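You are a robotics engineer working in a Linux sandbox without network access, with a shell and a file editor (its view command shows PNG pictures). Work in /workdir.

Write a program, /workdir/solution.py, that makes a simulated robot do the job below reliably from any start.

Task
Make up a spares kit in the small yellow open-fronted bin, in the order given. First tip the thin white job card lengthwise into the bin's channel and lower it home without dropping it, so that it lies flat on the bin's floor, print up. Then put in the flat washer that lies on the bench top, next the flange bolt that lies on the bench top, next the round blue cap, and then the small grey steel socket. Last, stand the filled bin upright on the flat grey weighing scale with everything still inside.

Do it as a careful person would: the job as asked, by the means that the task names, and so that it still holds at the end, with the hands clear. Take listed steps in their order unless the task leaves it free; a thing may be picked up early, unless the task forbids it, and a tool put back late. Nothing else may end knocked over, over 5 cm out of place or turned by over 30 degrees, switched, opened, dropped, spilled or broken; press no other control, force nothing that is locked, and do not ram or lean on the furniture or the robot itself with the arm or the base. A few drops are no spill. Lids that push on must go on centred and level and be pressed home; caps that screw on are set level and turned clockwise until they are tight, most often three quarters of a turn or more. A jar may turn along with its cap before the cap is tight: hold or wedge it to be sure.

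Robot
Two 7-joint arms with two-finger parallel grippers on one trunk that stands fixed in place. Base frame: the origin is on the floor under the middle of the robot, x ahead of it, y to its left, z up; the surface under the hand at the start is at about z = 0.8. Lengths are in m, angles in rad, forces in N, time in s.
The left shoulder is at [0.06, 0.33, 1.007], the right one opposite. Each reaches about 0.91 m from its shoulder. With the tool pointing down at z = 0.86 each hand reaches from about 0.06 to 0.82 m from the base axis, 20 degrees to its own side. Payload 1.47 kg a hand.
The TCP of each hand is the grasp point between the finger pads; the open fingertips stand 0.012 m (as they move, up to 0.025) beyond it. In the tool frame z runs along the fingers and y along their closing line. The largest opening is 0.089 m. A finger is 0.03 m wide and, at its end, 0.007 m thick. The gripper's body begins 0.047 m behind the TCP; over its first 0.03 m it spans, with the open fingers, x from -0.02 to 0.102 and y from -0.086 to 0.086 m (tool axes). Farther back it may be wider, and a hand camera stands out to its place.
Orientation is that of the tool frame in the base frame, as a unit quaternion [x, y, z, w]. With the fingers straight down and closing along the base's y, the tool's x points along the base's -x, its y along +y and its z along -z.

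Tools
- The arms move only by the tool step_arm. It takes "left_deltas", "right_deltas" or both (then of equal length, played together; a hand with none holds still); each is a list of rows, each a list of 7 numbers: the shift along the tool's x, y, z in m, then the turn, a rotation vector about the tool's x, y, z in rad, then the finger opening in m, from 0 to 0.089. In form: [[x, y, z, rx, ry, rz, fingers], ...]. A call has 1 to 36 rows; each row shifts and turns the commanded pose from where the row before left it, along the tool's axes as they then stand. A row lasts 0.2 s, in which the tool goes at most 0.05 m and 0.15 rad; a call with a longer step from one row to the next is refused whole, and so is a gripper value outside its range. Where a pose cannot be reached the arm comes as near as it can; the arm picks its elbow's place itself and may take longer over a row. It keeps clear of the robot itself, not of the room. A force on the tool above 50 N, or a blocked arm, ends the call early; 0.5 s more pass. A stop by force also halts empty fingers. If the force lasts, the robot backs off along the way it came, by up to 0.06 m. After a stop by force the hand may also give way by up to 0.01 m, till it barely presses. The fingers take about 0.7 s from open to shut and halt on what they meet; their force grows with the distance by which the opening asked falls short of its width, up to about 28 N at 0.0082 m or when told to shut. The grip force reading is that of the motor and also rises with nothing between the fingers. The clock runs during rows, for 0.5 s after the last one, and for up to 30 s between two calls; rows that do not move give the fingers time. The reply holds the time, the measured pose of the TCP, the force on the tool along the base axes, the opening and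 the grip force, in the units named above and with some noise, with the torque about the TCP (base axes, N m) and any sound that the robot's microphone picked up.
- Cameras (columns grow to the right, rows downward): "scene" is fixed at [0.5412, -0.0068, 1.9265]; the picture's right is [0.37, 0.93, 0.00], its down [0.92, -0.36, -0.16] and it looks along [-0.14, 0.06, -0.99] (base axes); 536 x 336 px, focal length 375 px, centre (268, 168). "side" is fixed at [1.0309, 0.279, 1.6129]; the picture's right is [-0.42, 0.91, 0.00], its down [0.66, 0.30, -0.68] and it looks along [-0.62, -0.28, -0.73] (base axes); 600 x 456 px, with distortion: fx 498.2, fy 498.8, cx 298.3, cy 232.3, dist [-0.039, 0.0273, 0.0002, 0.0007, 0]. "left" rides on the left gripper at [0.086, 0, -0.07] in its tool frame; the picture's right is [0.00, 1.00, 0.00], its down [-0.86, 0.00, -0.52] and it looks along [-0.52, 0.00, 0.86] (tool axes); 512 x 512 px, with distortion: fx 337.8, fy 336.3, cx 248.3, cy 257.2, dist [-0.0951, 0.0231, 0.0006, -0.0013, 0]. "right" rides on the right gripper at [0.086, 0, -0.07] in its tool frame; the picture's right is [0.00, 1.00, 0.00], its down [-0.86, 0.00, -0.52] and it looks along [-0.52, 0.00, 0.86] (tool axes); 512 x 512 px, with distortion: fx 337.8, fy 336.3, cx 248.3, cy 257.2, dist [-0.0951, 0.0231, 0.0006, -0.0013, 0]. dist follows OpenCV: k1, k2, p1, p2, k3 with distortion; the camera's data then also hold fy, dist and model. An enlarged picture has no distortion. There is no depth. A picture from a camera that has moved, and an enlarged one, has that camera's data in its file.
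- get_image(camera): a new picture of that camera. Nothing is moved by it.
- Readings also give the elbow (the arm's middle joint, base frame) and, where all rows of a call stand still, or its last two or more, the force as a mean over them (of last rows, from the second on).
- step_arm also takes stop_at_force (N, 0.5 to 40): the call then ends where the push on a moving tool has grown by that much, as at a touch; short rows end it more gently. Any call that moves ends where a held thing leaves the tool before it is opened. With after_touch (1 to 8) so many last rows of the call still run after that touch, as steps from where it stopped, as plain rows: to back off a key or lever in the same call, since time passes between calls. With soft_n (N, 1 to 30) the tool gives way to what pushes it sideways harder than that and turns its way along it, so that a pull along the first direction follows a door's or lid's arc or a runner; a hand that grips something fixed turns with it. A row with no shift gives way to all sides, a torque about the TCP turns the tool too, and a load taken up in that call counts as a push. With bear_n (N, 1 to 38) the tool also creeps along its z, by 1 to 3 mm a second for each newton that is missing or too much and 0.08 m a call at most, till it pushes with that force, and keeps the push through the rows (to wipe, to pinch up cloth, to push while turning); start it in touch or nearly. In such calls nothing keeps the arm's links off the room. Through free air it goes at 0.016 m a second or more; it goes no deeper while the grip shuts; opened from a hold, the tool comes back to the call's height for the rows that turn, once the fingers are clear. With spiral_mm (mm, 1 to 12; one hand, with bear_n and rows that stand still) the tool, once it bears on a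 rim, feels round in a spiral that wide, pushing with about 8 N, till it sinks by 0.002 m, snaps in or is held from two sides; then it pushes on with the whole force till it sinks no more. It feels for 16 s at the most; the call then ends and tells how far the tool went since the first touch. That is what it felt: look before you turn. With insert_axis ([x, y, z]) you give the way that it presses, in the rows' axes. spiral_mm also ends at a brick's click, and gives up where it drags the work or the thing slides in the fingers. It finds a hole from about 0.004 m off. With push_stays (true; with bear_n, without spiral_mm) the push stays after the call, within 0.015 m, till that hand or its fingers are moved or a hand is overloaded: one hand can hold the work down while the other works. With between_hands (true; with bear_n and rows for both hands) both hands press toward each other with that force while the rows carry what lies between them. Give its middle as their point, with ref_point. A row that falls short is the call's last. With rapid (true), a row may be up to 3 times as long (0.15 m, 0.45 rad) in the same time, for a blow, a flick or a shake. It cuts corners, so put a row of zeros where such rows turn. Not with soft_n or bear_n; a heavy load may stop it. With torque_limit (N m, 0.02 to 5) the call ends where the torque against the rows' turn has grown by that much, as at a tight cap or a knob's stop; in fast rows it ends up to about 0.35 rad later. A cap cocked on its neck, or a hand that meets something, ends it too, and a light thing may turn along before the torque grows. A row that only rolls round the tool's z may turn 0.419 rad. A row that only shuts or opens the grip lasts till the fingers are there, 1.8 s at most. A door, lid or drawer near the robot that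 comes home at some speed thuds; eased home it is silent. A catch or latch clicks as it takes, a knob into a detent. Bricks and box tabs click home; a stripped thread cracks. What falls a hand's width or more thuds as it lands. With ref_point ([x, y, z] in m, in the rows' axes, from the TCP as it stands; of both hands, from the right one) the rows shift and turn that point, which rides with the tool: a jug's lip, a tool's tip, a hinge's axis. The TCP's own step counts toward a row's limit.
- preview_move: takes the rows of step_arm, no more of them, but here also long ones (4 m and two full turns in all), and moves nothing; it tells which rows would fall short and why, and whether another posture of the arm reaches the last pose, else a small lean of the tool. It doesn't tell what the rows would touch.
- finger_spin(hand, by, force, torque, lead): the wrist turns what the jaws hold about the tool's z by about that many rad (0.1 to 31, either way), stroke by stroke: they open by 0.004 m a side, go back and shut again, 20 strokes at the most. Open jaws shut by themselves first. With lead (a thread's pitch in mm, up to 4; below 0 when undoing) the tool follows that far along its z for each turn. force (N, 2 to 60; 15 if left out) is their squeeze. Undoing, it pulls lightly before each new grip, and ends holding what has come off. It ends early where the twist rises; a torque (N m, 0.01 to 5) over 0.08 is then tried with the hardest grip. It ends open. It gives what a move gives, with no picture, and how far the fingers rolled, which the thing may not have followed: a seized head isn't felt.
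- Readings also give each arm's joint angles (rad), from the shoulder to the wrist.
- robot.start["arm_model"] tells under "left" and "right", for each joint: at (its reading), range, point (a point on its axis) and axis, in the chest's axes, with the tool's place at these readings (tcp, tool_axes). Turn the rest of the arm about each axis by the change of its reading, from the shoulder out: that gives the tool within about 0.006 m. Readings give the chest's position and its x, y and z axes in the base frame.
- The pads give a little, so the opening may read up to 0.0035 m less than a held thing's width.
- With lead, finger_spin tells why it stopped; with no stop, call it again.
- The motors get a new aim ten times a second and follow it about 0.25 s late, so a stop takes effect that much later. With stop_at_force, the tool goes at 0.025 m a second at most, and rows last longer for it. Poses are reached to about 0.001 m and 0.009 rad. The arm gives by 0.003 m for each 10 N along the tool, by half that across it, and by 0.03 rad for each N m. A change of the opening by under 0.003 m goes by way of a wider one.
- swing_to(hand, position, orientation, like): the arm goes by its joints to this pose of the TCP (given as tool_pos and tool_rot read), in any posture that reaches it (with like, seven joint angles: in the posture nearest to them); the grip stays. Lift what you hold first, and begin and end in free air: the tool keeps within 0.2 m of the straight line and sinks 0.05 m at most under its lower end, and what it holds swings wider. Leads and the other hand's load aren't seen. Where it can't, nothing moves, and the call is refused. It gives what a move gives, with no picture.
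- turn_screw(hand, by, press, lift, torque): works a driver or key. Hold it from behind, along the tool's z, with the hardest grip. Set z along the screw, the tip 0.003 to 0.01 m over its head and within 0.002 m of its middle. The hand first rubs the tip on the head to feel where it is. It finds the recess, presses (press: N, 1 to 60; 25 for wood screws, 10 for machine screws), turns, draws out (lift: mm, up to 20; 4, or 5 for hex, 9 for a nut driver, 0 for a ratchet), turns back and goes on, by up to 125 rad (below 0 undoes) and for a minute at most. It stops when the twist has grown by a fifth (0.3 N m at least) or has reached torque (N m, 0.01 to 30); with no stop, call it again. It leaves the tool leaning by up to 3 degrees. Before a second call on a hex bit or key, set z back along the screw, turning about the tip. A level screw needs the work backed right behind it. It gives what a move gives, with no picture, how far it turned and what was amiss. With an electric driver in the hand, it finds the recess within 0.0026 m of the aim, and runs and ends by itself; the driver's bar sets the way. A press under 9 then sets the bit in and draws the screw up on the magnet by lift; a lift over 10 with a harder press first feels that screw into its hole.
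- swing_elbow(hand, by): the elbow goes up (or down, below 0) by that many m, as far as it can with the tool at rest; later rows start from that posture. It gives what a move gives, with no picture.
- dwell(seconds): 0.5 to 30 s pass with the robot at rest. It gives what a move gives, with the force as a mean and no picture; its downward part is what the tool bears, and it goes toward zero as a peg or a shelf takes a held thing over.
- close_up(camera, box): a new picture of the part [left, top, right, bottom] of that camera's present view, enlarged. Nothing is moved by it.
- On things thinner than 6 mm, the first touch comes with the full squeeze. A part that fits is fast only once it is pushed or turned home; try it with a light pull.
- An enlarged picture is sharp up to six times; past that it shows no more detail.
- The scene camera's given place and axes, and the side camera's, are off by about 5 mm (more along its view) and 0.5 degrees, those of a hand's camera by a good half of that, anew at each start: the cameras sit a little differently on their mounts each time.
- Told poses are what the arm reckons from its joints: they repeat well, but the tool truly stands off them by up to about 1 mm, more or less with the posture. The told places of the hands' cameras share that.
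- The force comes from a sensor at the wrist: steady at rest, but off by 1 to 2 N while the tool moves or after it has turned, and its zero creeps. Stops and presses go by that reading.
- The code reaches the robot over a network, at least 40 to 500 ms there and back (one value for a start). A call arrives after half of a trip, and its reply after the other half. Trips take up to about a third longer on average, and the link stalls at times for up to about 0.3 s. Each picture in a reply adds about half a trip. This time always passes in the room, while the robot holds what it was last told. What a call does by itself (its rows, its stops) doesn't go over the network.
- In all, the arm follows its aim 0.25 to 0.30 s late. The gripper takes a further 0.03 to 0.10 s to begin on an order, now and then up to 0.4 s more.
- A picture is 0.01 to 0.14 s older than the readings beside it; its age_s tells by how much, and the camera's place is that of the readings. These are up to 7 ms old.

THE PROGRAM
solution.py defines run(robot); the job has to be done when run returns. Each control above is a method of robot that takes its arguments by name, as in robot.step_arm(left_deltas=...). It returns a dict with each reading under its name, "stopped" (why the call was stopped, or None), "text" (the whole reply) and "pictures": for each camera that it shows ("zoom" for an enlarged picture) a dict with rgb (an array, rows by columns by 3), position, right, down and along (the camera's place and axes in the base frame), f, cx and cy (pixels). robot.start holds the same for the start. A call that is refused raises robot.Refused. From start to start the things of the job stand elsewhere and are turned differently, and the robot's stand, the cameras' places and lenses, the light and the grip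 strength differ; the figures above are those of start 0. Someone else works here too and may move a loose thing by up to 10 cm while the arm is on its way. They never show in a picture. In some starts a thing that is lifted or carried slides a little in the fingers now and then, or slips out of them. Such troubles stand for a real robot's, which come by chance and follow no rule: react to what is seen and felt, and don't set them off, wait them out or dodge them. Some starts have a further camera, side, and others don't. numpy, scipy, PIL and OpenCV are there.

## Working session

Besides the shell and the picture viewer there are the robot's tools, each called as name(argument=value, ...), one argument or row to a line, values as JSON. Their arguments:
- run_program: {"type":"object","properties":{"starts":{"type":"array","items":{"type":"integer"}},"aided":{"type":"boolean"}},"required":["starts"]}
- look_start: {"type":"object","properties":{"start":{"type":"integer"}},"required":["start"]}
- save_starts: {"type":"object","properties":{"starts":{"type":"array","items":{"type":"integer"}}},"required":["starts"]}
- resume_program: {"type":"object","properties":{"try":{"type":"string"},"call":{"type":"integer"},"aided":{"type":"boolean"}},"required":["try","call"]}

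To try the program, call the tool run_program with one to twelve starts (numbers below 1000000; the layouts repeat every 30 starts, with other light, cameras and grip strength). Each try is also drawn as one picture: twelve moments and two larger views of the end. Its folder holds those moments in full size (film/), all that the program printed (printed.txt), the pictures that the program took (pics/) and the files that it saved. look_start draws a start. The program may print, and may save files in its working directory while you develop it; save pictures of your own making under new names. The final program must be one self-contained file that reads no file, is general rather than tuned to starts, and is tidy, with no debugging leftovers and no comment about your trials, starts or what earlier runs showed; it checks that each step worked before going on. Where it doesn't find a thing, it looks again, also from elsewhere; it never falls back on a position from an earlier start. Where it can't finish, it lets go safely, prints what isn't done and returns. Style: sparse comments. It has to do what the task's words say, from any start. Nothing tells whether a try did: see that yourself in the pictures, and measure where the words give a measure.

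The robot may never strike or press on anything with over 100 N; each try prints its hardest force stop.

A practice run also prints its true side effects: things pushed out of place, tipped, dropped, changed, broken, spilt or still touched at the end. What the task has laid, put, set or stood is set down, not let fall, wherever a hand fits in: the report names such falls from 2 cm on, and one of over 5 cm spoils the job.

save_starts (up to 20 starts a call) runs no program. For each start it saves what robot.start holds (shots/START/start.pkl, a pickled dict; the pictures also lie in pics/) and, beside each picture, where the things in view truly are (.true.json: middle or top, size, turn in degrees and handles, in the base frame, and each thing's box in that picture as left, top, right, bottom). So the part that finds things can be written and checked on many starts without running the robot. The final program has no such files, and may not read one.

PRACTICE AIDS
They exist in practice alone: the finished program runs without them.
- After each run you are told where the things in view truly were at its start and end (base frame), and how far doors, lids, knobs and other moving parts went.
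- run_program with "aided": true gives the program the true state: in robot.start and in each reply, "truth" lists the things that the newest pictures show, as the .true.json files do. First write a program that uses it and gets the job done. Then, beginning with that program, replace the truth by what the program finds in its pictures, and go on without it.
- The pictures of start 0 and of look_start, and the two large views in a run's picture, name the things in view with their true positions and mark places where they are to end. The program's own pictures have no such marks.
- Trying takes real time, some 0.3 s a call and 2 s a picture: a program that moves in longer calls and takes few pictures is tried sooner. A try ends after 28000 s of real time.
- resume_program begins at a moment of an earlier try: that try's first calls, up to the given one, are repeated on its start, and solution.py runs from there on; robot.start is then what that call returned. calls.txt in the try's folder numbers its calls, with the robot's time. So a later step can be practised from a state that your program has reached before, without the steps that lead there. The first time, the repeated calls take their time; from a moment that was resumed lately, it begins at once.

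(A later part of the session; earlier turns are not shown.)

```bash
cd /workdir && cat src/60_room.py src/70_plan.py dev_tail.py lib.py sl.py chk.sh
```

```text
PARTS = ("washer", "bolt", "cap", "socket")
# The least score that counts as a sighting.
SIGHTING = {"card": 0.5, "bin": 0.6, "scale": 0.4, "washer": 0.5, "bolt": 0.6, "cap": 0.5, "socket": 0.48}


class Bench:
    """Where things are on the bench."""
    LEVELS = np.array([0, 4, 8, 12, 16, 21, 28, 36, 46, 56, 66, 75, 85, 100, 125, 150, 175, 205]) / 1000

    def __init__(self, views):
        self.edge = find_edge(views)
        self.grid = Grid((0.05, -0.8), (1.0, 0.9), 0.002)
        self.cells = self.grid.centres()
        self.poses, self.clutter = {}, np.zeros(self.grid.shape, np.float32)

    def survey(self, views, names):
        """Find these things anew, and how high everything else stands."""
        heights = clutter_heights(views, self.grid) * (self.cells[..., 0] > self.edge + 0.01)
        for name in names:
            self.poses.pop(name, None)
        for name in sorted(names, key=["bin", "scale", "card", "cap", "washer", "bolt", "socket"].index):
            if name in PARTS:
                self.clutter = self.large_patches(heights)
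            self.spot(name, views)
        self.clutter = self.large_patches(heights)

    def large_patches(self, heights):
        for name in self.poses:
            heights = heights * (self.distance(name, self.cells) > 0.006)
        patches, _ = ndimage.label(cv2.morphologyEx(np.uint8(heights > 0), cv2.MORPH_OPEN, disc(3)))
        large = (np.bincount(patches.ravel()) * self.grid.cell ** 2 > 0.0009)[patches] & (patches > 0)
        return cv2.dilate(cv2.morphologyEx(heights * large, cv2.MORPH_CLOSE, disc(5)), disc(1))

    def distance(self, name, xy, pose=None):
        pose = self.poses[name] if pose is None else pose
        return SHAPES[name][0]((xy[..., :2] - pose[:2]) @ rz(pose[2])[:2, :2])

    def floor(self, xy):
        """The height of what a thing would rest on there."""
        return SCALE_TOP if "scale" in self.poses and self.distance("scale", xy) < 0 else 0.0

    def match(self, name, views, around=None, reach=0.125):
        """The thing's likeliest pose in the views, anywhere or around a point, and how like it that is."""
        cell = {"card": 0.003, "bin": 0.003, "scale": 0.002, "bolt": 0.002}.get(name, 0.001)
        margin = 0.15 if name not in PARTS else 0.045
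        if around is None:
            grid, floor = Grid((self.edge - 0.06, -0.62), (self.edge + 0.52, 0.8), cell), 0.0
        else:
            grid = Grid(around[:2] - reach - margin, around[:2] + reach + margin, cell * (0.6 if name in PARTS else 1))
            floor = self.floor(around)
        cells = grid.centres()
        allowed = np.float32(cells[..., 0] > self.edge)
        if around is not None:
            allowed *= np.linalg.norm(cells - around[:2], axis=-1) < reach
        if name == "card":
            return find_card(views, grid, allowed, self.edge)
        if name == "bin":
            return find_bin(views, grid, allowed, self.poses.get(name), floor)
        if name == "scale":
            return find_scale(views, grid, allowed)
        clear = cv2.distanceTransform(np.uint8(self.clutter < 0.015), cv2.DIST_L2, 5) * self.grid.cell
        allowed *= 0.5 + 0.5 * ramp(self.grid.lookup(clear, cells), 0.015, 0.045)
        for other in self.poses.keys() - {name, "card"}:
            allowed *= self.distance(other, cells) > 0.003
        return find_bolt(views, grid, allowed, floor) if name == "bolt" else find_round(name, views, grid, allowed, floor)

    def spot(self, name, views, *where):
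        pose, score = self.match(name, views, *where)
        debug("spot", name, where, pose, score)
        if score > SIGHTING[name]:
            self.poses[name] = pose
        return score > SIGHTING[name]

    def still_there(self, name, view):
        """Whether a picture from close by, which may show only a part of the thing, agrees with its pose."""
        last = self.poses[name]
        if name == "bin":
            pose, score = fit_bin([view], last, self.floor(last), (16, 8, 3))
        elif name == "card":
            pose, score = fit_card([view], last)
        elif name == "scale":
            pose, score = last, visible_scale(view, last)
        else:
            pose, score = self.match(name, [view], last, 0.006)
        debug("still", name, (), pose, score)
        return score > 0.7 * SIGHTING[name] and np.linalg.norm((pose - last)[:2]) < 0.006

    def room(self, without=()):
        """A function from points to their level distance from whatever reaches up to them."""
        heights = self.clutter.copy()
        for name in self.poses.keys() - set(without):
            heights = np.maximum(heights, SHAPES[name][1] * (self.distance(name, self.cells) < 0))
        layers = []
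        for level in self.LEVELS:
            solid = np.uint8(heights > level + 1e-4)
            inside, outside = (cv2.distanceTransform(mask, cv2.DIST_L2, 5) for mask in (solid, 1 - solid))
            layers.append(np.clip((outside - inside - 0.5) * self.grid.cell, -0.03, 0.05))
        layers = np.stack(layers, -1)

        def gap(points):
            level = np.searchsorted(self.LEVELS, points[..., 2] - BENCH - 0.002) - 1
            i = np.clip(np.rint(self.grid.index(points)).astype(int), 0, np.array(self.grid.shape) - 1)
            return layers[i[..., 0], i[..., 1], np.maximum(level, 0)]

        return gap


def crowding(gap):
    """The cost of passing this close to something."""
    return np.interp(gap, [-0.03, -0.002, 0.003, 0.008, 0.02], [60, 20, 4, 0.8, 0])


def hand_crowding(room, pos, rot, opening):
    return crowding(room(hand_points(opening) @ np.swapaxes(rot, -1, -2) + pos[..., None, :]).min(-1))


def plate(half, height, spacing=0.019):
    """Points all over a rectangle."""
    xs, ys = (np.linspace(-h, h, int(2 * h / spacing) + 2) for h in half)
    return np.array([(x, y, height) for x in xs for y in ys])


OVERHANG = 0.035
DRAG_OPENING, DRAG_STROKE = 0.03, 0.125
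FENCE_OPENING, FENCE_PIVOT, FENCE_TURN = 0.043, 0.095, np.radians(48)
RAMP_OPENING = 0.07
CARD_FOOT = 0.018


def pinch_pose(card):
    """The tool across the card's near end, with the card pointing away from the camera."""
    ahead = np.concatenate([card[..., :2], wrap(card[..., 2:], np.pi)], -1)
    return place(ahead, [-CARD_L / 2 - 0.001, 0.0, 0.009]), tool_frame(ahead[..., 2])


def can_pinch(card, edge):
    pos, rot = pinch_pose(card)
    tips = rectangle((0.015, OPEN / 2 + 0.007)) @ rot.T + pos
    return tips[:, 0].max() < edge - 0.003 and card[0] > edge + 0.012


def turned(card, end, angle):
    """The card after it has swung round a pivot beyond one of its ends."""
    pivot = np.array([end * FENCE_PIVOT, 0.0, 0.0])
    return np.concatenate([place(card, pivot - rz(angle) @ pivot)[..., :2], card[..., 2:] + angle], -1)


def fence_pose(card, end, sense, flip=0):
    """The sides of both fingers against the card's long edge, away from the pivot."""
    pos = place(card, [-end * 0.033, end * sense * (CARD_W / 2 + 0.015), tip_reach(FENCE_OPENING)])
    return pos, tool_frame(card[..., 2] + np.pi / 2 + flip * np.pi)


class CardPlanner:
    """Chooses drags and turns that bring the card end-on over the bench's edge."""

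    def __init__(self, bench, arms):
        self.edge, self.arms, self.room = bench.edge, arms, bench.room(without=["card"])
        self.points = plate((CARD_L / 2, CARD_W / 2), 0.0)

    def lying(self, cards):
        return crowding(self.room(place(cards, self.points)).min(-1)) + 50 * ramp(cards[..., 0] - self.edge, 0.026, 0.0)

    def stretch(self, path):
        return np.min([arm.joints.stretch(path).max(0) for arm in self.arms], axis=0)

    def drag_cost(self, start, end):
        length = np.linalg.norm((end - start)[..., :2], axis=-1)
        path = np.linspace(*np.broadcast_arrays(start, end), 9)
        effort = 0.6 + 6 * length + self.lying(path[1:]).mean(0) * (0.5 + 10 * length) + self.stretch(path)
        return np.where(length > 0.004, effort, 0.0)

    def turn_cost(self, cards, end, angle):
        path = np.array([turned(cards, end, angle * t) for t in np.linspace(0, 1, 5)])
        poses = [fence_pose(path, end, np.sign(angle), flip) for flip in (0, 1)]
        hand = np.min([hand_crowding(self.room, *pose, FENCE_OPENING).max(0) for pose in poses], axis=0)
        pos = poses[0][0]
        return (1.2 + abs(angle) + 2 * self.lying(path[1:]).mean(0) + hand + self.stretch(pos)
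                + 50 * ramp(pos[..., 0].min(0) - self.edge, 0.04, 0.02))

    def next_move(self, card):
        """("drag", pose) or ("turn", end, angle): the first move of the best plan."""
        slant = wrap(card[2], np.pi)
        ways = rz(np.arange(8) * np.pi / 4)[:, :, 0]
        staged = card + np.vstack([np.zeros(3), *(ways * length for length in (0.03, 0.07, 0.12))])
        staging = self.drag_cost(card, staged)
        turnings = [[]] if abs(slant) < np.radians(11) else [
            [(end, angle / count) for end in ends]
            for angle in (-slant, np.copysign(np.pi, slant) - slant) for count in (1, 2, 3)
            if FENCE_TURN / 3 * (count - 1) <= abs(angle) / count <= FENCE_TURN
            for ends in itertools.product((1, -1), repeat=count)]
        goals = np.zeros((41, 3)) + [self.edge + CARD_L / 2 - OVERHANG, card[1], 0.0]
        goals[:, 1] += 0.02 * np.arange(-20, 21)
        goals[:, 2] = card[2] + sum(angle for _, angle in turnings[0])
        pos, rot = pinch_pose(goals)
        pinching = np.min([arm.joints.strain(pos, rot) for arm in self.arms], axis=0)
        pinching += hand_crowding(self.room, pos, rot, OPEN) + self.lying(goals)
        keep = np.argsort(pinching + 6 * np.abs(goals[:, 1] - card[1]))[:16]
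        goals, pinching = goals[keep], pinching[keep]
        best = (np.inf, None)
        for turning in turnings:
            cards, cost = staged, staging.copy()
            for end, angle in turning:
                cost += self.turn_cost(cards, end, angle)
                cards = turned(cards, end, angle)
            goals[:, 2] = cards[0, 2]
            cards, ends = np.broadcast_arrays(cards[:, None], goals)
            corners = np.concatenate([cards[..., :1], ends[..., 1:]], -1)
            for via in (cards, corners):
                total = cost[:, None] + self.drag_cost(cards, via) + self.drag_cost(via, ends) + pinching
                i, j = np.unravel_index(total.argmin(), total.shape)
                if total[i, j] < best[0]:
                    stop = staged[i] if i else via[i, j] if np.abs(via[i, j] - card).max() > 0.004 else ends[i, j]
                    best = total[i, j], ("turn", *turning[0]) if turning and not i else ("drag", stop.copy())
        return best[1]


def ramp_pose(bins, back, height, slope, reach, roll):
    """The lower pad as a ramp in the bin's channel, its point `reach` from the tip
    lying `back` short of the back wall and `height` over the floor. Lengths in mm, slope in degrees."""
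    slope = np.radians(slope)
    along, normal = np.array([0, np.cos(slope), -np.sin(slope)]), np.array([0, np.sin(slope), np.cos(slope)])
    contact = np.array([0.0, BIN_BACK - back / 1000, BIN_FLOOR + height / 1000])
    tcp = contact - along * (tip_reach(RAMP_OPENING) - reach / 1000) + normal * RAMP_OPENING / 2
    return place(bins, tcp), rz(bins[..., 2]) @ np.array([np.cross(roll * normal, along), roll * normal, along]).T


def ramp_steps(back, height):
    """From behind the raised end of the card, in under it, home, and down."""
    steps = [(back + 16, height - 1, 42, 15), (back, height - 1, 42, 15), (back - 10, 53, 42, 15)]
    for tilt, slope, reach in ((23.5, 42, 15), (22, 55, 18), (16, 68, 20), (10, 76, 18), (5, 80, 8.5)):
        steps.append((1000 * CARD_L * np.cos(np.radians(tilt)), 1000 * CARD_L * np.sin(np.radians(tilt)), slope, reach))
    return steps + [(130.5, 11, 80, 8.5)]


def ramp_cost(room, arm, bins, roll, steps=ramp_steps(179, 41)):
    pos, rot = map(np.array, zip(*(ramp_pose(bins, *steps[i], roll) for i in (0, 0, 3, -1, -1))))
    pos[[0, -1], ..., 2] = CLEAR
    return arm.joints.path_strain(pos, rot) + hand_crowding(room, pos[1:-1], rot[1:-1], RAMP_OPENING).max(0)


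def leaning_card(foot):
    """The tilt of a card that rests on the lip with its far end on the floor at y = foot."""
    return np.arctan2(BIN_LIP - BIN_FLOOR, foot - BIN_FRONT)


def laying_pose(bins, grasp):
    """The tool pose that lays the card on the lip, given the card's place and axes in the tool frame."""
    axes = rz(np.pi / 2) @ turn([0.0, leaning_card(CARD_FOOT) + 0.012, 0.0])
    middle = np.array([0.0, CARD_FOOT, BIN_FLOOR + 0.001]) - axes[:, 0] * CARD_L / 2
    rot = axes @ grasp[1].T
    return place(bins, middle - rot @ grasp[0]), rz(bins[..., 2]) @ rot


CARD_GRASP = np.array([-CARD_L / 2 - 0.001, 0.0, 0.009]), DOWN.T
WALL_GRIPS = list(itertools.product((1, -1), (0, 1)))


def wall_pose(bins, side, flip, height=0.0):
    """The tool astride the middle of a side wall."""
    return place(bins, [side * 0.0465, 0.0, 0.072 + height]), tool_frame(bins[..., 2] + np.pi / 2 + flip * np.pi)


def carry_costs(room, arms, here, goals, height):
    """The cost of each way to hold the bin, for each goal."""
    costs = {}
    for arm, (side, flip) in itertools.product(arms, WALL_GRIPS):
        ends = wall_pose(here, side, flip), wall_pose(goals, side, flip, height)
        costs[arm, side, flip] = sum(arm.joints.strain(*end) + hand_crowding(room, *end, 0.03) for end in ends)
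    return costs


# A part's width, the fingertips' height over its base, the grip's place along it, half its size, its place in the bin.
Grip = collections.namedtuple("Grip", "width tips along half spot")
GRIPS = {"washer": Grip(0.027, 0.0, 0.0, (0.016, 0.016), (-0.020, -0.035)),
         "bolt": Grip(0.010, 0.0015, -0.008, (0.03, 0.012), (0.005, 0.016)),
         "cap": Grip(0.028, 0.004, 0.0, (0.016, 0.016), (0.020, -0.034)),
         "socket": Grip(0.0185, 0.014, 0.0, (0.012, 0.012), (-0.021, -0.003))}


def pick_poses(name, pose, lean=0.0):
    """All the ways to take a part with the tool leaning that much about the closing line."""
    grip = GRIPS[name]
    rot = tool_frame(pose[2] + (np.array([0, np.pi]) if name == "bolt" else np.arange(24) * np.pi / 12), lean)
    contact = np.array([-0.011 * np.sign(lean), 0.0, tip_reach(grip.width)])
    return place(pose, [grip.along, 0.0, grip.tips + 0.004 * abs(lean)]) - rot @ contact, rot


def drop_pose(name, bins, flip):
    grip = GRIPS[name]
    return place(bins, [*grip.spot, BIN_FLOOR + grip.tips + tip_reach(grip.width)]), tool_frame(bins[..., 2] + flip * np.pi)


np.set_printoptions(precision=4, suppress=True, linewidth=200)
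import pickle, traceback
_J = {}
def debug(*a):
    if a[0] in ("spot", "still"):
        a = (a[0], a[1], "far" if a[0] == "spot" and not a[2] else "", "" if a[4] > SIGHTING[a[1]] else "NO", np.round(a[3], 3), round(float(a[4]), 2), _err(a[1], a[3]))
    arm = _J['job'].arms[0]
    line = " ".join(str(x) for x in [f"[{arm.robot.calls}]", *[np.round(x, 4) if isinstance(x, (float, np.floating, np.ndarray)) else x for x in a]])
    _print("   #", line, file=open("log.txt", "a"))
    if a[0] in ("REFUSED", "!"): _print(line)
_print = print
def print(*a, **k):
    if k: return _print(*a, **k)
    debug("!", *a)
def _wrap(cls, name, show=lambda self, a, r: a):
    f = getattr(cls, name)
    def g(self, *a, **k):
        r = f(self, *a, **k)
        out = show(self, a, r)
        if out is not None: debug(name, *out)
        return r
    setattr(cls, name, g)
_init = Job.__init__
def _i(self, robot):
    _init(self, robot); _J["job"] = self
Job.__init__ = _i
_wrap(Job, "drag_card", lambda s, a, r: (s.active.hand, a[1]))
_wrap(Job, "turn_card", lambda s, a, r: (s.active.hand, a[1], a[2], s.bench.poses["card"]))
_wrap(Job, "carry_bin", lambda s, a, r: (s.active.hand, s.bench.poses["bin"]))
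class _Proxy:
    def __init__(self, robot, calls=0):
        self._r, self.calls, self.start, self.Refused = robot, calls, dict(robot.start), robot.Refused
    def __getattr__(self, name):
        f = getattr(self._r, name)
        def g(**k):
            try: out = f(**k)
            except self.Refused as e:
                debug("REFUSED", name, str(e)[:200]); raise
            self.calls += 1
            if name != "get_image":
                h = k.get("hand") or [x[:-7] for x in k if x.endswith("_deltas")][0]
                rot = Rotation.from_quat(out[h + "_tool_rot"]).as_matrix()
                print(self.calls, f"{out['t']:.0f}", name[:8], h[0], len(k.get(h + "_deltas", [])), np.round(out[h + "_tool_pos"], 4), f"y{np.degrees(yaw_and_lean(rot)[0]):.0f}", np.round(out[h + "_joint angles"], 2), np.round(out[h + "_contact_force"], 1), out[h + "_grip_width"], out[h + "_grip_force"], {a: b for a, b in k.items() if a in ("bear_n", "stop_at_force")} or "", (out["stopped"] or "")[:60], "".join(l for l in out["text"].split("\n") if "sound" in l or "heard" in l), file=open("log.txt", "a"))
            return out
        return g
def _state(job):
    r = job.arms[0].robot
    b = job.bench
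    return dict(start={k: r.start[k] for k in ("arm_model", "chest axes", "chest position")}, waiting=list(job.waiting),
                arms=[(a.opening, a.load and tuple(a.load), a.mount.copy()) for a in job.arms], active=job.active and job.active.hand,
                bench=b and dict(edge=b.edge, poses=dict(b.poses), clutter=b.clutter.astype(np.float16)), calls=r.calls,
                extra={k: v for k, v in job.__dict__.items() if k not in ("arms", "active", "bench", "waiting", "view")})
def _restore(robot, path):
    s = pickle.load(open(path, "rb"))
    r = _Proxy(robot, s["calls"]); r.start.update(s["start"])
    job = Job(r)
    for a, (o, h, m) in zip(job.arms, s["arms"]):
        a.opening, a.load, a.mount = o, h and Load(*h), m
        if a.hand == s["active"]: job.active = a
    job.waiting = s["waiting"]; job.__dict__.update(s["extra"])
    b = job.bench = Bench.__new__(Bench)
    b.grid = Grid((0.05, -0.8), (1.0, 0.9), 0.002); b.cells = b.grid.centres()
    b.edge, b.poses, b.clutter = s["bench"]["edge"], s["bench"]["poses"], s["bench"]["clutter"].astype(np.float32)
    return job
def _checkpoint(name):
    f = getattr(Job, name)
    def g(self, *a, **k):
        s = _state(self)
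        pickle.dump(s, open(f"state{s['calls']}.pkl", "wb"))
        debug("@", s["calls"], name, *[x for x in a if isinstance(x, str)])
        return f(self, *a, **k)
    setattr(Job, name, g)
for _n in ("put_card", "put_part", "weigh"): _checkpoint(_n)
_run = run
def run(robot):
    _run(_Proxy(robot))

_NAMES = {"job card": "card", "small bolt bin": "bin", "washer": "washer", "flange bolt": "bolt", "new breather cap": "cap", "socket": "socket", "bench scale": "scale"}
_LOOKS, _TRUTH = [], {}
_look0 = Arm.look
def _look(self, *a, **k):
    got = {}
    f = self.robot.get_image
    def g(**kk):
        got.update(f(**kk)); return got
    self.robot.get_image = g
    for _ in range(1): v = _look0(self, *a, **k)
    del self.robot.get_image
    for t in got.get("truth") or []:
        if t["name"] in _NAMES and "centre" in t:
            n = _NAMES[t["name"]]; old = _TRUTH.get(n); _TRUTH[n] = t
            if old and np.linalg.norm(np.subtract(old["centre"], t["centre"])) > 0.008: debug("  ~", n, old["centre"], "->", t["centre"], t["yaw"], t["tilt"])
    _LOOKS.append(dict(hand=self.hand, pose=self.pose(), opening=float(self.read("grip_width")), mount=self.mount, truth=dict(_TRUTH), calls=self.robot.calls, load=self.load and tuple(self.load), pic={k: v for k, v in got["pictures"][self.hand].items() if k != "rgb"}))
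    pickle.dump(_LOOKS, open("looks.pkl", "wb"))
    return v
Arm.look = _look
def _err(name, pose):
    t = _TRUTH.get(name)
    if not t: return ""
    c = np.array(t["centre"][:2]); yaw = np.radians(t["yaw"])
    if name == "bin": c = c + rz(yaw)[:2, :2] @ [0, 0.002]
    per = {"card": np.pi, "scale": np.pi, "bin": 2 * np.pi, "bolt": 2 * np.pi}.get(name)
    return "err " + str(np.round(1000 * (pose[:2] - c)).astype(int)) + (f" {np.degrees(wrap(pose[2] - yaw - (name == 'bolt') * np.pi / 2, per)):.0f}d" if per else "")
import glob
exec(compile("".join(open(f).read() for f in sorted(glob.glob('/workdir/src/*.py'))),'solution','exec'))
def debug(*a): pass
from data import load
from montage import mont
def views_of(d,tag=None,mounts=None):
    return [View(v['pic'],mounts[v['hand']],finger_outlines(v['opening']) @ v['pose'][1].T + v['pose'][0]) for v in d['data'] if tag is None or v['tag']==tag]
def rgb(v): return np.clip(np.exp(v.log)-12,0,255).astype(np.uint8)[:,:,::-1].copy()
import pickle, os
def looks(run):
    L = pickle.load(open(f'/workdir/runs/{run}/looks.pkl','rb'))
    fs = [f for f in sorted(glob.glob(f'/workdir/runs/{run}/pics/*.png')) if not os.path.basename(f).startswith('000')]
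    import json
    P = [np.array(json.load(open(f[:-4]+'.json'))['position']) for f in fs]
    k = 0
    for l in L:
        while np.abs(P[k]-np.array(l['pic']['position'])).max() > 2e-4: k += 1
        l['file'] = fs[k]; k += 1
    return L
def view(l, past=True):
    return View(dict(l['pic'], rgb=cv2.imread(l['file'])[:,:,::-1]), l['mount'], [p @ l['pose'][1].T + l['pose'][0] for p in [*finger_outlines(l['opening'])] + ([l['load'][2]] if l.get('load') and past else [])])
def true_pose(l, name):
    t = l['truth'][name]; c = np.array(t['centre'][:2]); yaw = np.radians(t['yaw'])
    if name == 'bin': c = c + rz(yaw)[:2,:2] @ [0,0.002]
    return np.r_[c, yaw + (name=='bolt')*np.pi/2]
# show looks: python3 sl.py run cols scale call...
import sys
from lib import *
L = looks(sys.argv[1]); want = [int(a) for a in sys.argv[4:]]
ims = []
for l in L:
    if any(abs(l['calls']-w) == 0 for w in want):
        im = cv2.imread(l['file']); cv2.putText(im, str(l['calls']), (5,20), 0, 0.7, (0,0,255), 2); ims.append(im)
print([l['calls'] for l in L])
if ims: cv2.imwrite('/workdir/v/a.png', mont(ims, int(sys.argv[2]), float(sys.argv[3])))
#!/bin/bash
for d in runs/$1*; do echo "${d#runs/} carry:$(grep -c carry_bin $d/log.txt) drag:$(grep -c drag_card $d/log.txt) turn:$(grep -c turn_card $d/log.txt) |" $(grep "set at\|held 0" $d/log.txt | awk '{printf "%.1f ", $NF*1000}') '|' $(grep "card in bin" $d/log.txt | sed 's/.*card in bin//' | tr -d '[]' | awk '{printf "(%.0f %.2f s%.2f) ", $2*1000, $4, $5}'); grep " NO " $d/log.txt | awk '{ for(i=1;i<=NF;i++) if($i=="err") s=$(i-1); if (!($3=="still" && $4=="bin" && s>0.45)) print}' | cut -c4-100 | head -${2:-4}; done
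```

run_program(
  starts=[55,56,57,58,60,89,101,102,103,104,105,106],
  aided=true,
)

```text
start 55: the program ran to its end; ended at 515 s after 306 calls; force stops 0; side effects: none; picture: runs/031_start55/film.png
truly, at the start (base frame, m): job card middle [0.381, 0.389, 0.8], turned -123.0 degrees; small bolt bin top [0.447, 0.028, 0.804], turned 167.0 degrees; washer middle [0.4, 0.138, 0.801], turned -166.0 degrees; flange bolt middle [0.323, 0.064, 0.808], turned 118.0 degrees; new breather cap middle [0.613, 0.283, 0.808], turned 97.0 degrees; socket middle [0.556, 0.052, 0.814], turned -17.0 degrees; small bolt bin middle [0.447, 0.03, 0.837], turned 167.0 degrees; bench scale middle [0.416, -0.434, 0.809], turned -106.0 degrees; sponge middle [0.65, -0.05, 0.816]; rubber stamp middle [0.58, -0.297, 0.839], turned -90.0 degrees
truly, at the end (base frame, m): job card middle [0.403, -0.429, 0.822], turned -29.0 degrees; small bolt bin top [0.414, -0.433, 0.822], turned 61.0 degrees; washer middle [0.436, -0.47, 0.823], turned 1.0 degrees; flange bolt middle [0.407, -0.417, 0.83], turned -29.0 degrees; new breather cap middle [0.456, -0.432, 0.83], turned -22.0 degrees; socket middle [0.408, -0.453, 0.836], turned -132.0 degrees; small bolt bin middle [0.416, -0.434, 0.855], turned 61.0 degrees; bench scale middle [0.416, -0.434, 0.809], turned -106.0 degrees; bench scale tare button middle [0.318, -0.463, 0.819], slid to -0.0 (shut 0.0, open 0.002); nutrunner trigger middle [0.644, -0.51, 1.003], slid to -0.0 (shut 0.0, open 0.004); main battery pack middle [0.67, -0.51, 1.112], turned -90.0 degrees
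truly, parts that move: nutrunner trigger slides from 0 (shut) to 4 (open) mm: -0 at the start, -0 to -0 on the way, -0 at the end; bench scale tare button slides from 0 (shut) to 2 (open) mm: -0 at the start, -0 to -0 on the way, -0 at the end; left bench drawer slides from 0 (shut) to 380 (open) mm: 0 at the start, 0 to 0 on the way, 0 at the end

start 56: the program ran to its end; ended at 492 s after 270 calls; force stops 0; side effects: none; picture: runs/031_start56/film.png
truly, at the start (base frame, m): job card middle [0.456, 0.314, 0.8], turned -66.0 degrees; small bolt bin top [0.482, -0.111, 0.804], turned -172.0 degrees; washer middle [0.471, 0.154, 0.801], turned -5.0 degrees; flange bolt middle [0.326, -0.019, 0.808], turned 115.0 degrees; new breather cap middle [0.68, 0.321, 0.808], turned -61.0 degrees; socket middle [0.541, 0.246, 0.814], turned -77.0 degrees; small bolt bin middle [0.482, -0.109, 0.837], turned -172.0 degrees; bench scale middle [0.428, -0.351, 0.809], turned 21.0 degrees
truly, at the end (base frame, m): job card middle [0.429, -0.362, 0.822], turned -83.0 degrees; small bolt bin top [0.428, -0.352, 0.822], turned -173.0 degrees; washer middle [0.443, -0.313, 0.823], turned -12.0 degrees; flange bolt middle [0.418, -0.367, 0.83], turned 98.0 degrees; new breather cap middle [0.404, -0.318, 0.83], turned 21.0 degrees; socket middle [0.448, -0.345, 0.836], turned -113.0 degrees; small bolt bin middle [0.428, -0.35, 0.855], turned -173.0 degrees; bench scale middle [0.428, -0.351, 0.809], turned 21.0 degrees; bench scale tare button middle [0.51, -0.412, 0.819], slid to -0.0 (shut 0.0, open 0.002)
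truly, parts that move: bench scale tare button slides from 0 (shut) to 2 (open) mm: -0 at the start, -0 to -0 on the way, -0 at the end; nutrunner trigger slides from 0 (shut) to 4 (open) mm: -0 at the start, -0 to -0 on the way, -0 at the end; left bench drawer slides from 0 (shut) to 380 (open) mm: 0 at the start, 0 to 0 on the way, 0 at the end

start 57: the program ran to its end; ended at 594 s after 308 calls; force stops 0; side effects: none; picture: runs/031_start57/film.png
truly, at the start (base frame, m): job card middle [0.35, 0.382, 0.8], turned 57.0 degrees; small bolt bin top [0.401, 0.01, 0.804], turned -118.0 degrees; washer middle [0.519, 0.2, 0.801], turned -16.0 degrees; flange bolt middle [0.539, -0.125, 0.808], turned -134.0 degrees; new breather cap middle [0.343, 0.165, 0.808], turned 49.0 degrees; socket middle [0.527, 0.405, 0.814], turned -37.0 degrees; small bolt bin middle [0.399, 0.011, 0.837], turned -118.0 degrees; bench scale middle [0.437, -0.351, 0.809], turned 6.0 degrees; sponge middle [0.65, -0.05, 0.816]; rubber stamp middle [0.58, -0.257, 0.839], turned -90.0 degrees
truly, at the end (base frame, m): job card middle [0.437, -0.362, 0.822], turned -97.0 degrees; small bolt bin top [0.438, -0.352, 0.822], turned 173.0 degrees; washer middle [0.462, -0.318, 0.823], turned -6.0 degrees; flange bolt middle [0.423, -0.365, 0.83], turned 84.0 degrees; new breather cap middle [0.421, -0.315, 0.83], turned 162.0 degrees; socket middle [0.46, -0.35, 0.836], turned -105.0 degrees; small bolt bin middle [0.438, -0.35, 0.855], turned 173.0 degrees; bench scale middle [0.437, -0.351, 0.809], turned 6.0 degrees; nutrunner trigger middle [0.644, -0.51, 1.003], slid to -0.0 (shut 0.0, open 0.004); bench scale tare button middle [0.5, -0.431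, 0.819], slid to -0.0 (shut 0.0, open 0.002)
truly, parts that move: nutrunner trigger slides from 0 (shut) to 4 (open) mm: -0 at the start, -0 to -0 on the way, -0 at the end; bench scale tare button slides from 0 (shut) to 2 (open) mm: -0 at the start, -0 to -0 on the way, -0 at the end; left bench drawer slides from 0 (shut) to 380 (open) mm: 0 at the start, 0 to 0 on the way, 0 at the end

start 58: the program ran to its end; ended at 567 s after 319 calls; force stops 0; side effects: none; picture: runs/031_start58/film.png
truly, at the start (base frame, m): job card middle [0.3, 0.427, 0.8], turned 75.0 degrees; small bolt bin top [0.424, 0.033, 0.804], turned -7.0 degrees; washer middle [0.33, -0.044, 0.801], turned 22.0 degrees; flange bolt middle [0.554, -0.02, 0.808], turned -142.0 degrees; new breather cap middle [0.444, 0.202, 0.808], turned -38.0 degrees; socket middle [0.598, 0.239, 0.814], turned -2.0 degrees; small bolt bin middle [0.424, 0.031, 0.837], turned -7.0 degrees; bench scale middle [0.415, -0.278, 0.809], turned -71.0 degrees; sponge middle [0.65, -0.05, 0.816]; rubber stamp middle [0.58, -0.276, 0.839], turned -90.0 degrees; bench scale tare button middle [0.351, -0.358, 0.819], slid to -0.0 (shut 0.0, open 0.002); left bench drawer middle [0.444, 0.25, 0.675], slid to 0.0 (shut 0.0, open 0.38); front right nut middle [0.784, 0.228, 0.929], turned -90.0 degrees
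truly, at the end (base frame, m): job card middle [0.427, -0.28, 0.822], turned 5.0 degrees; small bolt bin top [0.417, -0.278, 0.822], turned -85.0 degrees; washer middle [0.378, -0.261, 0.823], turned -85.0 degrees; flange bolt middle [0.431, -0.289, 0.83], turned -175.0 degrees; new breather cap middle [0.384, -0.298, 0.83], turned 157.0 degrees; socket middle [0.412, -0.257, 0.836], turned -118.0 degrees; small bolt bin middle [0.415, -0.278, 0.855], turned -85.0 degrees; bench scale middle [0.415, -0.278, 0.809], turned -71.0 degrees; bench scale tare button middle [0.351, -0.358, 0.819], slid to -0.0 (shut 0.0, open 0.002); nutrunner trigger middle [0.644, -0.51, 1.003], slid to -0.0 (shut 0.0, open 0.004); main battery pack middle [0.67, -0.51, 1.112], turned -90.0 degrees
truly, parts that move: bench scale tare button slides from 0 (shut) to 2 (open) mm: -0 at the start, -0 to -0 on the way, -0 at the end; left bench drawer slides from 0 (shut) to 380 (open) mm: 0 at the start, 0 to 0 on the way, 0 at the end; nutrunner trigger slides from 0 (shut) to 4 (open) mm: -0 at the start, -0 to -0 on the way, -0 at the end
[227] ! Trying again: the fingers missed the cap.

start 60: the program ran to its end; ended at 624 s after 308 calls; force stops 0; side effects: none; picture: runs/031_start60/film.png
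truly, at the start (base frame, m): job card middle [0.415, 0.367, 0.8], turned -102.0 degrees; small bolt bin top [0.583, 0.05, 0.804], turned 180.0 degrees; washer middle [0.409, 0.11, 0.801], turned 178.0 degrees; flange bolt middle [0.341, -0.132, 0.808], turned 87.0 degrees; new breather cap middle [0.383, 0.208, 0.808], turned 68.0 degrees; socket middle [0.605, 0.351, 0.814], turned -10.0 degrees; small bolt bin middle [0.583, 0.052, 0.837], turned 180.0 degrees; bench scale middle [0.456, -0.319, 0.809], turned -36.0 degrees
truly, at the end (base frame, m): job card middle [0.448, -0.327, 0.822], turned 41.0 degrees; small bolt bin top [0.455, -0.32, 0.822], turned 131.0 degrees; washer middle [0.496, -0.31, 0.823], turned -169.0 degrees; flange bolt middle [0.436, -0.319, 0.83], turned 41.0 degrees; new breather cap middle [0.47, -0.282, 0.83], turned 3.0 degrees; socket middle [0.473, -0.334, 0.836], turned -89.0 degrees; small bolt bin middle [0.457, -0.318, 0.855], turned 131.0 degrees; bench scale middle [0.456, -0.319, 0.809], turned -36.0 degrees; bench scale tare button middle [0.451, -0.421, 0.819], slid to -0.0 (shut 0.0, open 0.002)
truly, parts that move: nutrunner trigger slides from 0 (shut) to 4 (open) mm: -0 at the start, -0 to -0 on the way, -0 at the end; bench scale tare button slides from 0 (shut) to 2 (open) mm: -0 at the start, -0 to -0 on the way, -0 at the end; left bench drawer slides from 0 (shut) to 380 (open) mm: 0 at the start, 0 to 0 on the way, 0 at the end

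start 89: the program ran to its end; ended at 568 s after 285 calls; force stops 0; side effects: none; picture: runs/031_start89/film.png
truly, at the start (base frame, m): job card middle [0.401, 0.415, 0.8], turned 85.0 degrees; small bolt bin top [0.5, 0.212, 0.804], turned -20.0 degrees; washer middle [0.319, 0.373, 0.801], turned -111.0 degrees; flange bolt middle [0.324, 0.045, 0.808], turned -6.0 degrees; new breather cap middle [0.602, 0.22, 0.808], turned 91.0 degrees; socket middle [0.478, 0.445, 0.814], turned -56.0 degrees; small bolt bin middle [0.499, 0.21, 0.837], turned -20.0 degrees; bench scale middle [0.425, -0.25, 0.809], turned -2.0 degrees
truly, at the end (base frame, m): job card middle [0.429, -0.237, 0.822], turned 75.0 degrees; small bolt bin top [0.427, -0.248, 0.822], turned -15.0 degrees; washer middle [0.399, -0.279, 0.823], turned 128.0 degrees; flange bolt middle [0.444, -0.239, 0.83], turned -105.0 degrees; new breather cap middle [0.436, -0.288, 0.83], turned 89.0 degrees; socket middle [0.405, -0.248, 0.836], turned -75.0 degrees; small bolt bin middle [0.426, -0.25, 0.855], turned -15.0 degrees; bench scale middle [0.425, -0.25, 0.809], turned -2.0 degrees
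truly, parts that move: nutrunner trigger slides from 0 (shut) to 4 (open) mm: -0 at the start, -0 to -0 on the way, -0 at the end; bench scale tare button slides from 0 (shut) to 2 (open) mm: -0 at the start, -0 to -0 on the way, -0 at the end; left bench drawer slides from 0 (shut) to 380 (open) mm: 0 at the start, 0 to 0 on the way, 0 at the end

start 101: the program ran to its end; ended at 626 s after 295 calls; force stops 0; side effects: none; picture: runs/031_start101/film.png
truly, at the start (base frame, m): job card middle [0.443, 0.349, 0.8], turned -162.0 degrees; small bolt bin top [0.607, 0.11, 0.804], turned -126.0 degrees; washer middle [0.265, 0.158, 0.801], turned 147.0 degrees; flange bolt middle [0.316, 0.212, 0.808], turned 82.0 degrees; new breather cap middle [0.372, 0.153, 0.808], turned -150.0 degrees; socket middle [0.484, 0.46, 0.814], turned 141.0 degrees; small bolt bin middle [0.605, 0.111, 0.837], turned -126.0 degrees; bench scale middle [0.451, -0.307, 0.809], turned -173.0 degrees; bench scale tare button middle [0.386, -0.228, 0.819], slid to -0.0 (shut 0.0, open 0.002); sponge middle [0.65, -0.05, 0.816]; rubber stamp middle [0.58, -0.205, 0.839], turned -90.0 degrees
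truly, at the end (base frame, m): job card middle [0.451, -0.32, 0.822], turned 85.0 degrees; small bolt bin top [0.451, -0.309, 0.822], turned 175.0 degrees; washer middle [0.476, -0.275, 0.823], turned 99.0 degrees; flange bolt middle [0.437, -0.321, 0.83], turned 85.0 degrees; new breather cap middle [0.434, -0.272, 0.83], turned 175.0 degrees; socket middle [0.474, -0.306, 0.836], turned 37.0 degrees; small bolt bin middle [0.451, -0.307, 0.855], turned 175.0 degrees; bench scale middle [0.451, -0.307, 0.809], turned -173.0 degrees; nutrunner trigger middle [0.644, -0.51, 1.003], slid to -0.0 (shut 0.0, open 0.004); main battery pack middle [0.67, -0.51, 1.112], turned -90.0 degrees
truly, parts that move: bench scale tare button slides from 0 (shut) to 2 (open) mm: -0 at the start, -0 to -0 on the way, -0 at the end; nutrunner trigger slides from 0 (shut) to 4 (open) mm: -0 at the start, -0 to -0 on the way, -0 at the end; left bench drawer slides from 0 (shut) to 380 (open) mm: 0 at the start, 0 to 0 on the way, 0 at the end

start 102: the program ran to its end; ended at 580 s after 299 calls; force stops 0; side effects: none; picture: runs/031_start102/film.png
truly, at the start (base frame, m): job card middle [0.519, 0.407, 0.8], turned 57.0 degrees; small bolt bin top [0.57, 0.0, 0.804], turned 180.0 degrees; washer middle [0.589, 0.154, 0.801], turned -83.0 degrees; flange bolt middle [0.326, 0.117, 0.808], turned -35.0 degrees; new breather cap middle [0.468, 0.075, 0.808], turned -179.0 degrees; socket middle [0.629, 0.235, 0.814], turned 106.0 degrees; small bolt bin middle [0.57, 0.002, 0.837], turned 180.0 degrees; bench scale middle [0.405, -0.351, 0.809], turned -85.0 degrees
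truly, at the end (base frame, m): job card middle [0.418, -0.351, 0.822], turned -7.0 degrees; small bolt bin top [0.408, -0.35, 0.822], turned -97.0 degrees; washer middle [0.375, -0.326, 0.823], turned -1.0 degrees; flange bolt middle [0.419, -0.365, 0.83], turned 173.0 degrees; new breather cap middle [0.369, -0.368, 0.83], turned 38.0 degrees; socket middle [0.405, -0.33, 0.836], turned 154.0 degrees; small bolt bin middle [0.406, -0.35, 0.855], turned -97.0 degrees; bench scale middle [0.405, -0.351, 0.809], turned -85.0 degrees
truly, parts that move: nutrunner trigger slides from 0 (shut) to 4 (open) mm: -0 at the start, -0 to -0 on the way, -0 at the end; bench scale tare button slides from 0 (shut) to 2 (open) mm: -0 at the start, -0 to -0 on the way, -0 at the end; left bench drawer slides from 0 (shut) to 380 (open) mm: 0 at the start, 0 to 0 on the way, 0 at the end; right bench drawer slides from 0 (shut) to 380 (open) mm: 0 at the start, 0 to 0 on the way, 0 at the end

start 103: the program ran to its end; ended at 598 s after 301 calls; force stops 0; side effects: none; picture: runs/031_start103/film.png
truly, at the start (base frame, m): job card middle [0.457, 0.27, 0.8], turned 177.0 degrees; small bolt bin top [0.408, 0.123, 0.804], turned -72.0 degrees; washer middle [0.474, -0.166, 0.801], turned 137.0 degrees; flange bolt middle [0.402, -0.192, 0.808], turned -36.0 degrees; new breather cap middle [0.539, 0.341, 0.808], turned -98.0 degrees; socket middle [0.526, 0.076, 0.814], turned 136.0 degrees; small bolt bin middle [0.406, 0.122, 0.837], turned -72.0 degrees; bench scale middle [0.393, -0.394, 0.809], turned -89.0 degrees; rubber stamp middle [0.586, -0.35, 0.839], turned -90.0 degrees; bench scale tare button middle [0.308, -0.45, 0.819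], slid to -0.0 (shut 0.0, open 0.002); left bench drawer middle [0.494, 0.25, 0.675], slid to 0.0 (shut 0.0, open 0.38); sponge middle [0.7, -0.05, 0.816]
truly, at the end (base frame, m): job card middle [0.381, -0.392, 0.822], turned -13.0 degrees; small bolt bin top [0.391, -0.394, 0.822], turned 77.0 degrees; washer middle [0.421, -0.423, 0.823], turned -164.0 degrees; flange bolt middle [0.382, -0.378, 0.83], turned -13.0 degrees; new breather cap middle [0.432, -0.382, 0.83], turned -79.0 degrees; socket middle [0.391, -0.416, 0.836], turned -164.0 degrees; small bolt bin middle [0.393, -0.395, 0.855], turned 77.0 degrees; bench scale middle [0.393, -0.394, 0.809], turned -89.0 degrees; bench scale tare button middle [0.308, -0.45, 0.819], slid to -0.0 (shut 0.0, open 0.002)
truly, parts that move: bench scale tare button slides from 0 (shut) to 2 (open) mm: -0 at the start, -0 to -0 on the way, -0 at the end; left bench drawer slides from 0 (shut) to 380 (open) mm: 0 at the start, 0 to 0 on the way, 0 at the end
[82] ! Trying again: the bin isn't where it was.

start 104: the program ran to its end; ended at 621 s after 311 calls; force stops 0; side effects: none; picture: runs/031_start104/film.png
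truly, at the start (base frame, m): job card middle [0.392, 0.428, 0.8], turned 89.0 degrees; small bolt bin top [0.45, 0.155, 0.804], turned -88.0 degrees; washer middle [0.472, 0.261, 0.801], turned 160.0 degrees; flange bolt middle [0.61, 0.065, 0.808], turned -124.0 degrees; new breather cap middle [0.507, 0.458, 0.808], turned 170.0 degrees; socket middle [0.685, 0.077, 0.814], turned -89.0 degrees; small bolt bin middle [0.448, 0.155, 0.837], turned -88.0 degrees; bench scale middle [0.46, -0.16, 0.809], turned 163.0 degrees; bench scale tare button middle [0.432, -0.062, 0.819], slid to -0.0 (shut 0.0, open 0.002); rubber stamp middle [0.63, -0.187, 0.839], turned -90.0 degrees; sponge middle [0.7, -0.05, 0.816]; front left nut middle [0.834, 0.412, 0.929], turned -90.0 degrees
truly, at the end (base frame, m): job card middle [0.464, -0.148, 0.822], turned 61.0 degrees; small bolt bin top [0.461, -0.159, 0.822], turned -29.0 degrees; washer middle [0.426, -0.181, 0.823], turned -149.0 degrees; flange bolt middle [0.479, -0.153, 0.83], turned -119.0 degrees; new breather cap middle [0.461, -0.201, 0.83], turned -7.0 degrees; socket middle [0.44, -0.153, 0.836], turned 3.0 degrees; small bolt bin middle [0.46, -0.16, 0.855], turned -29.0 degrees; bench scale middle [0.46, -0.16, 0.809], turned 163.0 degrees
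truly, parts that move: bench scale tare button slides from 0 (shut) to 2 (open) mm: -0 at the start, -0 to -0 on the way, -0 at the end; left bench drawer slides from 0 (shut) to 380 (open) mm: 0 at the start, 0 to 0 on the way, 0 at the end

start 105: the program ran to its end; ended at 554 s after 268 calls; force stops 0; side effects: none; picture: runs/031_start105/film.png
truly, at the start (base frame, m): job card middle [0.467, 0.125, 0.8], turned 47.0 degrees; small bolt bin top [0.624, 0.013, 0.804], turned -5.0 degrees; washer middle [0.581, 0.165, 0.801], turned 109.0 degrees; flange bolt middle [0.452, -0.063, 0.808], turned -98.0 degrees; new breather cap middle [0.642, 0.161, 0.808], turned -98.0 degrees; socket middle [0.544, 0.248, 0.814], turned 61.0 degrees; small bolt bin middle [0.624, 0.011, 0.837], turned -5.0 degrees; bench scale middle [0.524, -0.351, 0.809], turned -72.0 degrees
truly, at the end (base frame, m): job card middle [0.593, -0.063, 0.804], turned 101.0 degrees; small bolt bin top [0.594, -0.075, 0.804], turned 11.0 degrees; washer middle [0.579, -0.121, 0.805], turned 107.0 degrees; flange bolt middle [0.452, -0.063, 0.808], turned -98.0 degrees; new breather cap middle [0.642, 0.161, 0.808], turned -98.0 degrees; socket middle [0.544, 0.248, 0.814], turned 61.0 degrees; small bolt bin middle [0.594, -0.076, 0.837], turned 11.0 degrees; bench scale middle [0.524, -0.351, 0.809], turned -72.0 degrees; bench scale tare button middle [0.46, -0.43, 0.819], slid to -0.0 (shut 0.0, open 0.002)
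truly, parts that move: bench scale tare button slides from 0 (shut) to 2 (open) mm: -0 at the start, -0 to -0 on the way, -0 at the end; nutrunner trigger slides from 0 (shut) to 4 (open) mm: -0 at the start, -0 to -0 on the way, -0 at the end; left bench drawer slides from 0 (shut) to 380 (open) mm: 0 at the start, 0 to 0 on the way, 0 at the end
[154] ! Trying again: the washer slipped out of the fingers.
[268] ! Stopped: can't find the washer. Not done: the washer, the bolt, the cap, the socket, weighing the bin.

start 106: the program ran to its end; ended at 647 s after 288 calls; force stops 0; side effects: none; picture: runs/031_start106/film.png
truly, at the start (base frame, m): job card middle [0.412, 0.477, 0.8], turned -131.0 degrees; small bolt bin top [0.681, 0.172, 0.804], turned -78.0 degrees; washer middle [0.492, 0.16, 0.801], turned 87.0 degrees; flange bolt middle [0.349, 0.065, 0.808], turned 151.0 degrees; new breather cap middle [0.442, 0.167, 0.808], turned 43.0 degrees; socket middle [0.629, 0.475, 0.814], turned 25.0 degrees; small bolt bin middle [0.679, 0.171, 0.837], turned -78.0 degrees; bench scale middle [0.439, -0.108, 0.809], turned -157.0 degrees; bench scale tare button middle [0.355, -0.05, 0.819], slid to -0.0 (shut 0.0, open 0.002); rubber stamp middle [0.63, -0.165, 0.839], turned -90.0 degrees
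truly, at the end (base frame, m): job card middle [0.439, -0.098, 0.822], turned -81.0 degrees; small bolt bin top [0.44, -0.108, 0.822], turned 9.0 degrees; washer middle [0.423, -0.149, 0.823], turned -52.0 degrees; flange bolt middle [0.448, -0.092, 0.83], turned -81.0 degrees; new breather cap middle [0.464, -0.139, 0.83], turned 128.0 degrees; socket middle [0.418, -0.114, 0.836], turned 68.0 degrees; small bolt bin middle [0.44, -0.11, 0.855], turned 9.0 degrees; bench scale middle [0.439, -0.108, 0.809], turned -157.0 degrees
truly, parts that move: bench scale tare button slides from 0 (shut) to 2 (open) mm: -0 at the start, -0 to -0 on the way, -0 at the end; nutrunner trigger slides from 0 (shut) to 4 (open) mm: -0 at the start, -0 to -0 on the way, -0 at the end; left bench drawer slides from 0 (shut) to 380 (open) mm: 0 at the start, 0 to 0 on the way, 0 at the end
```

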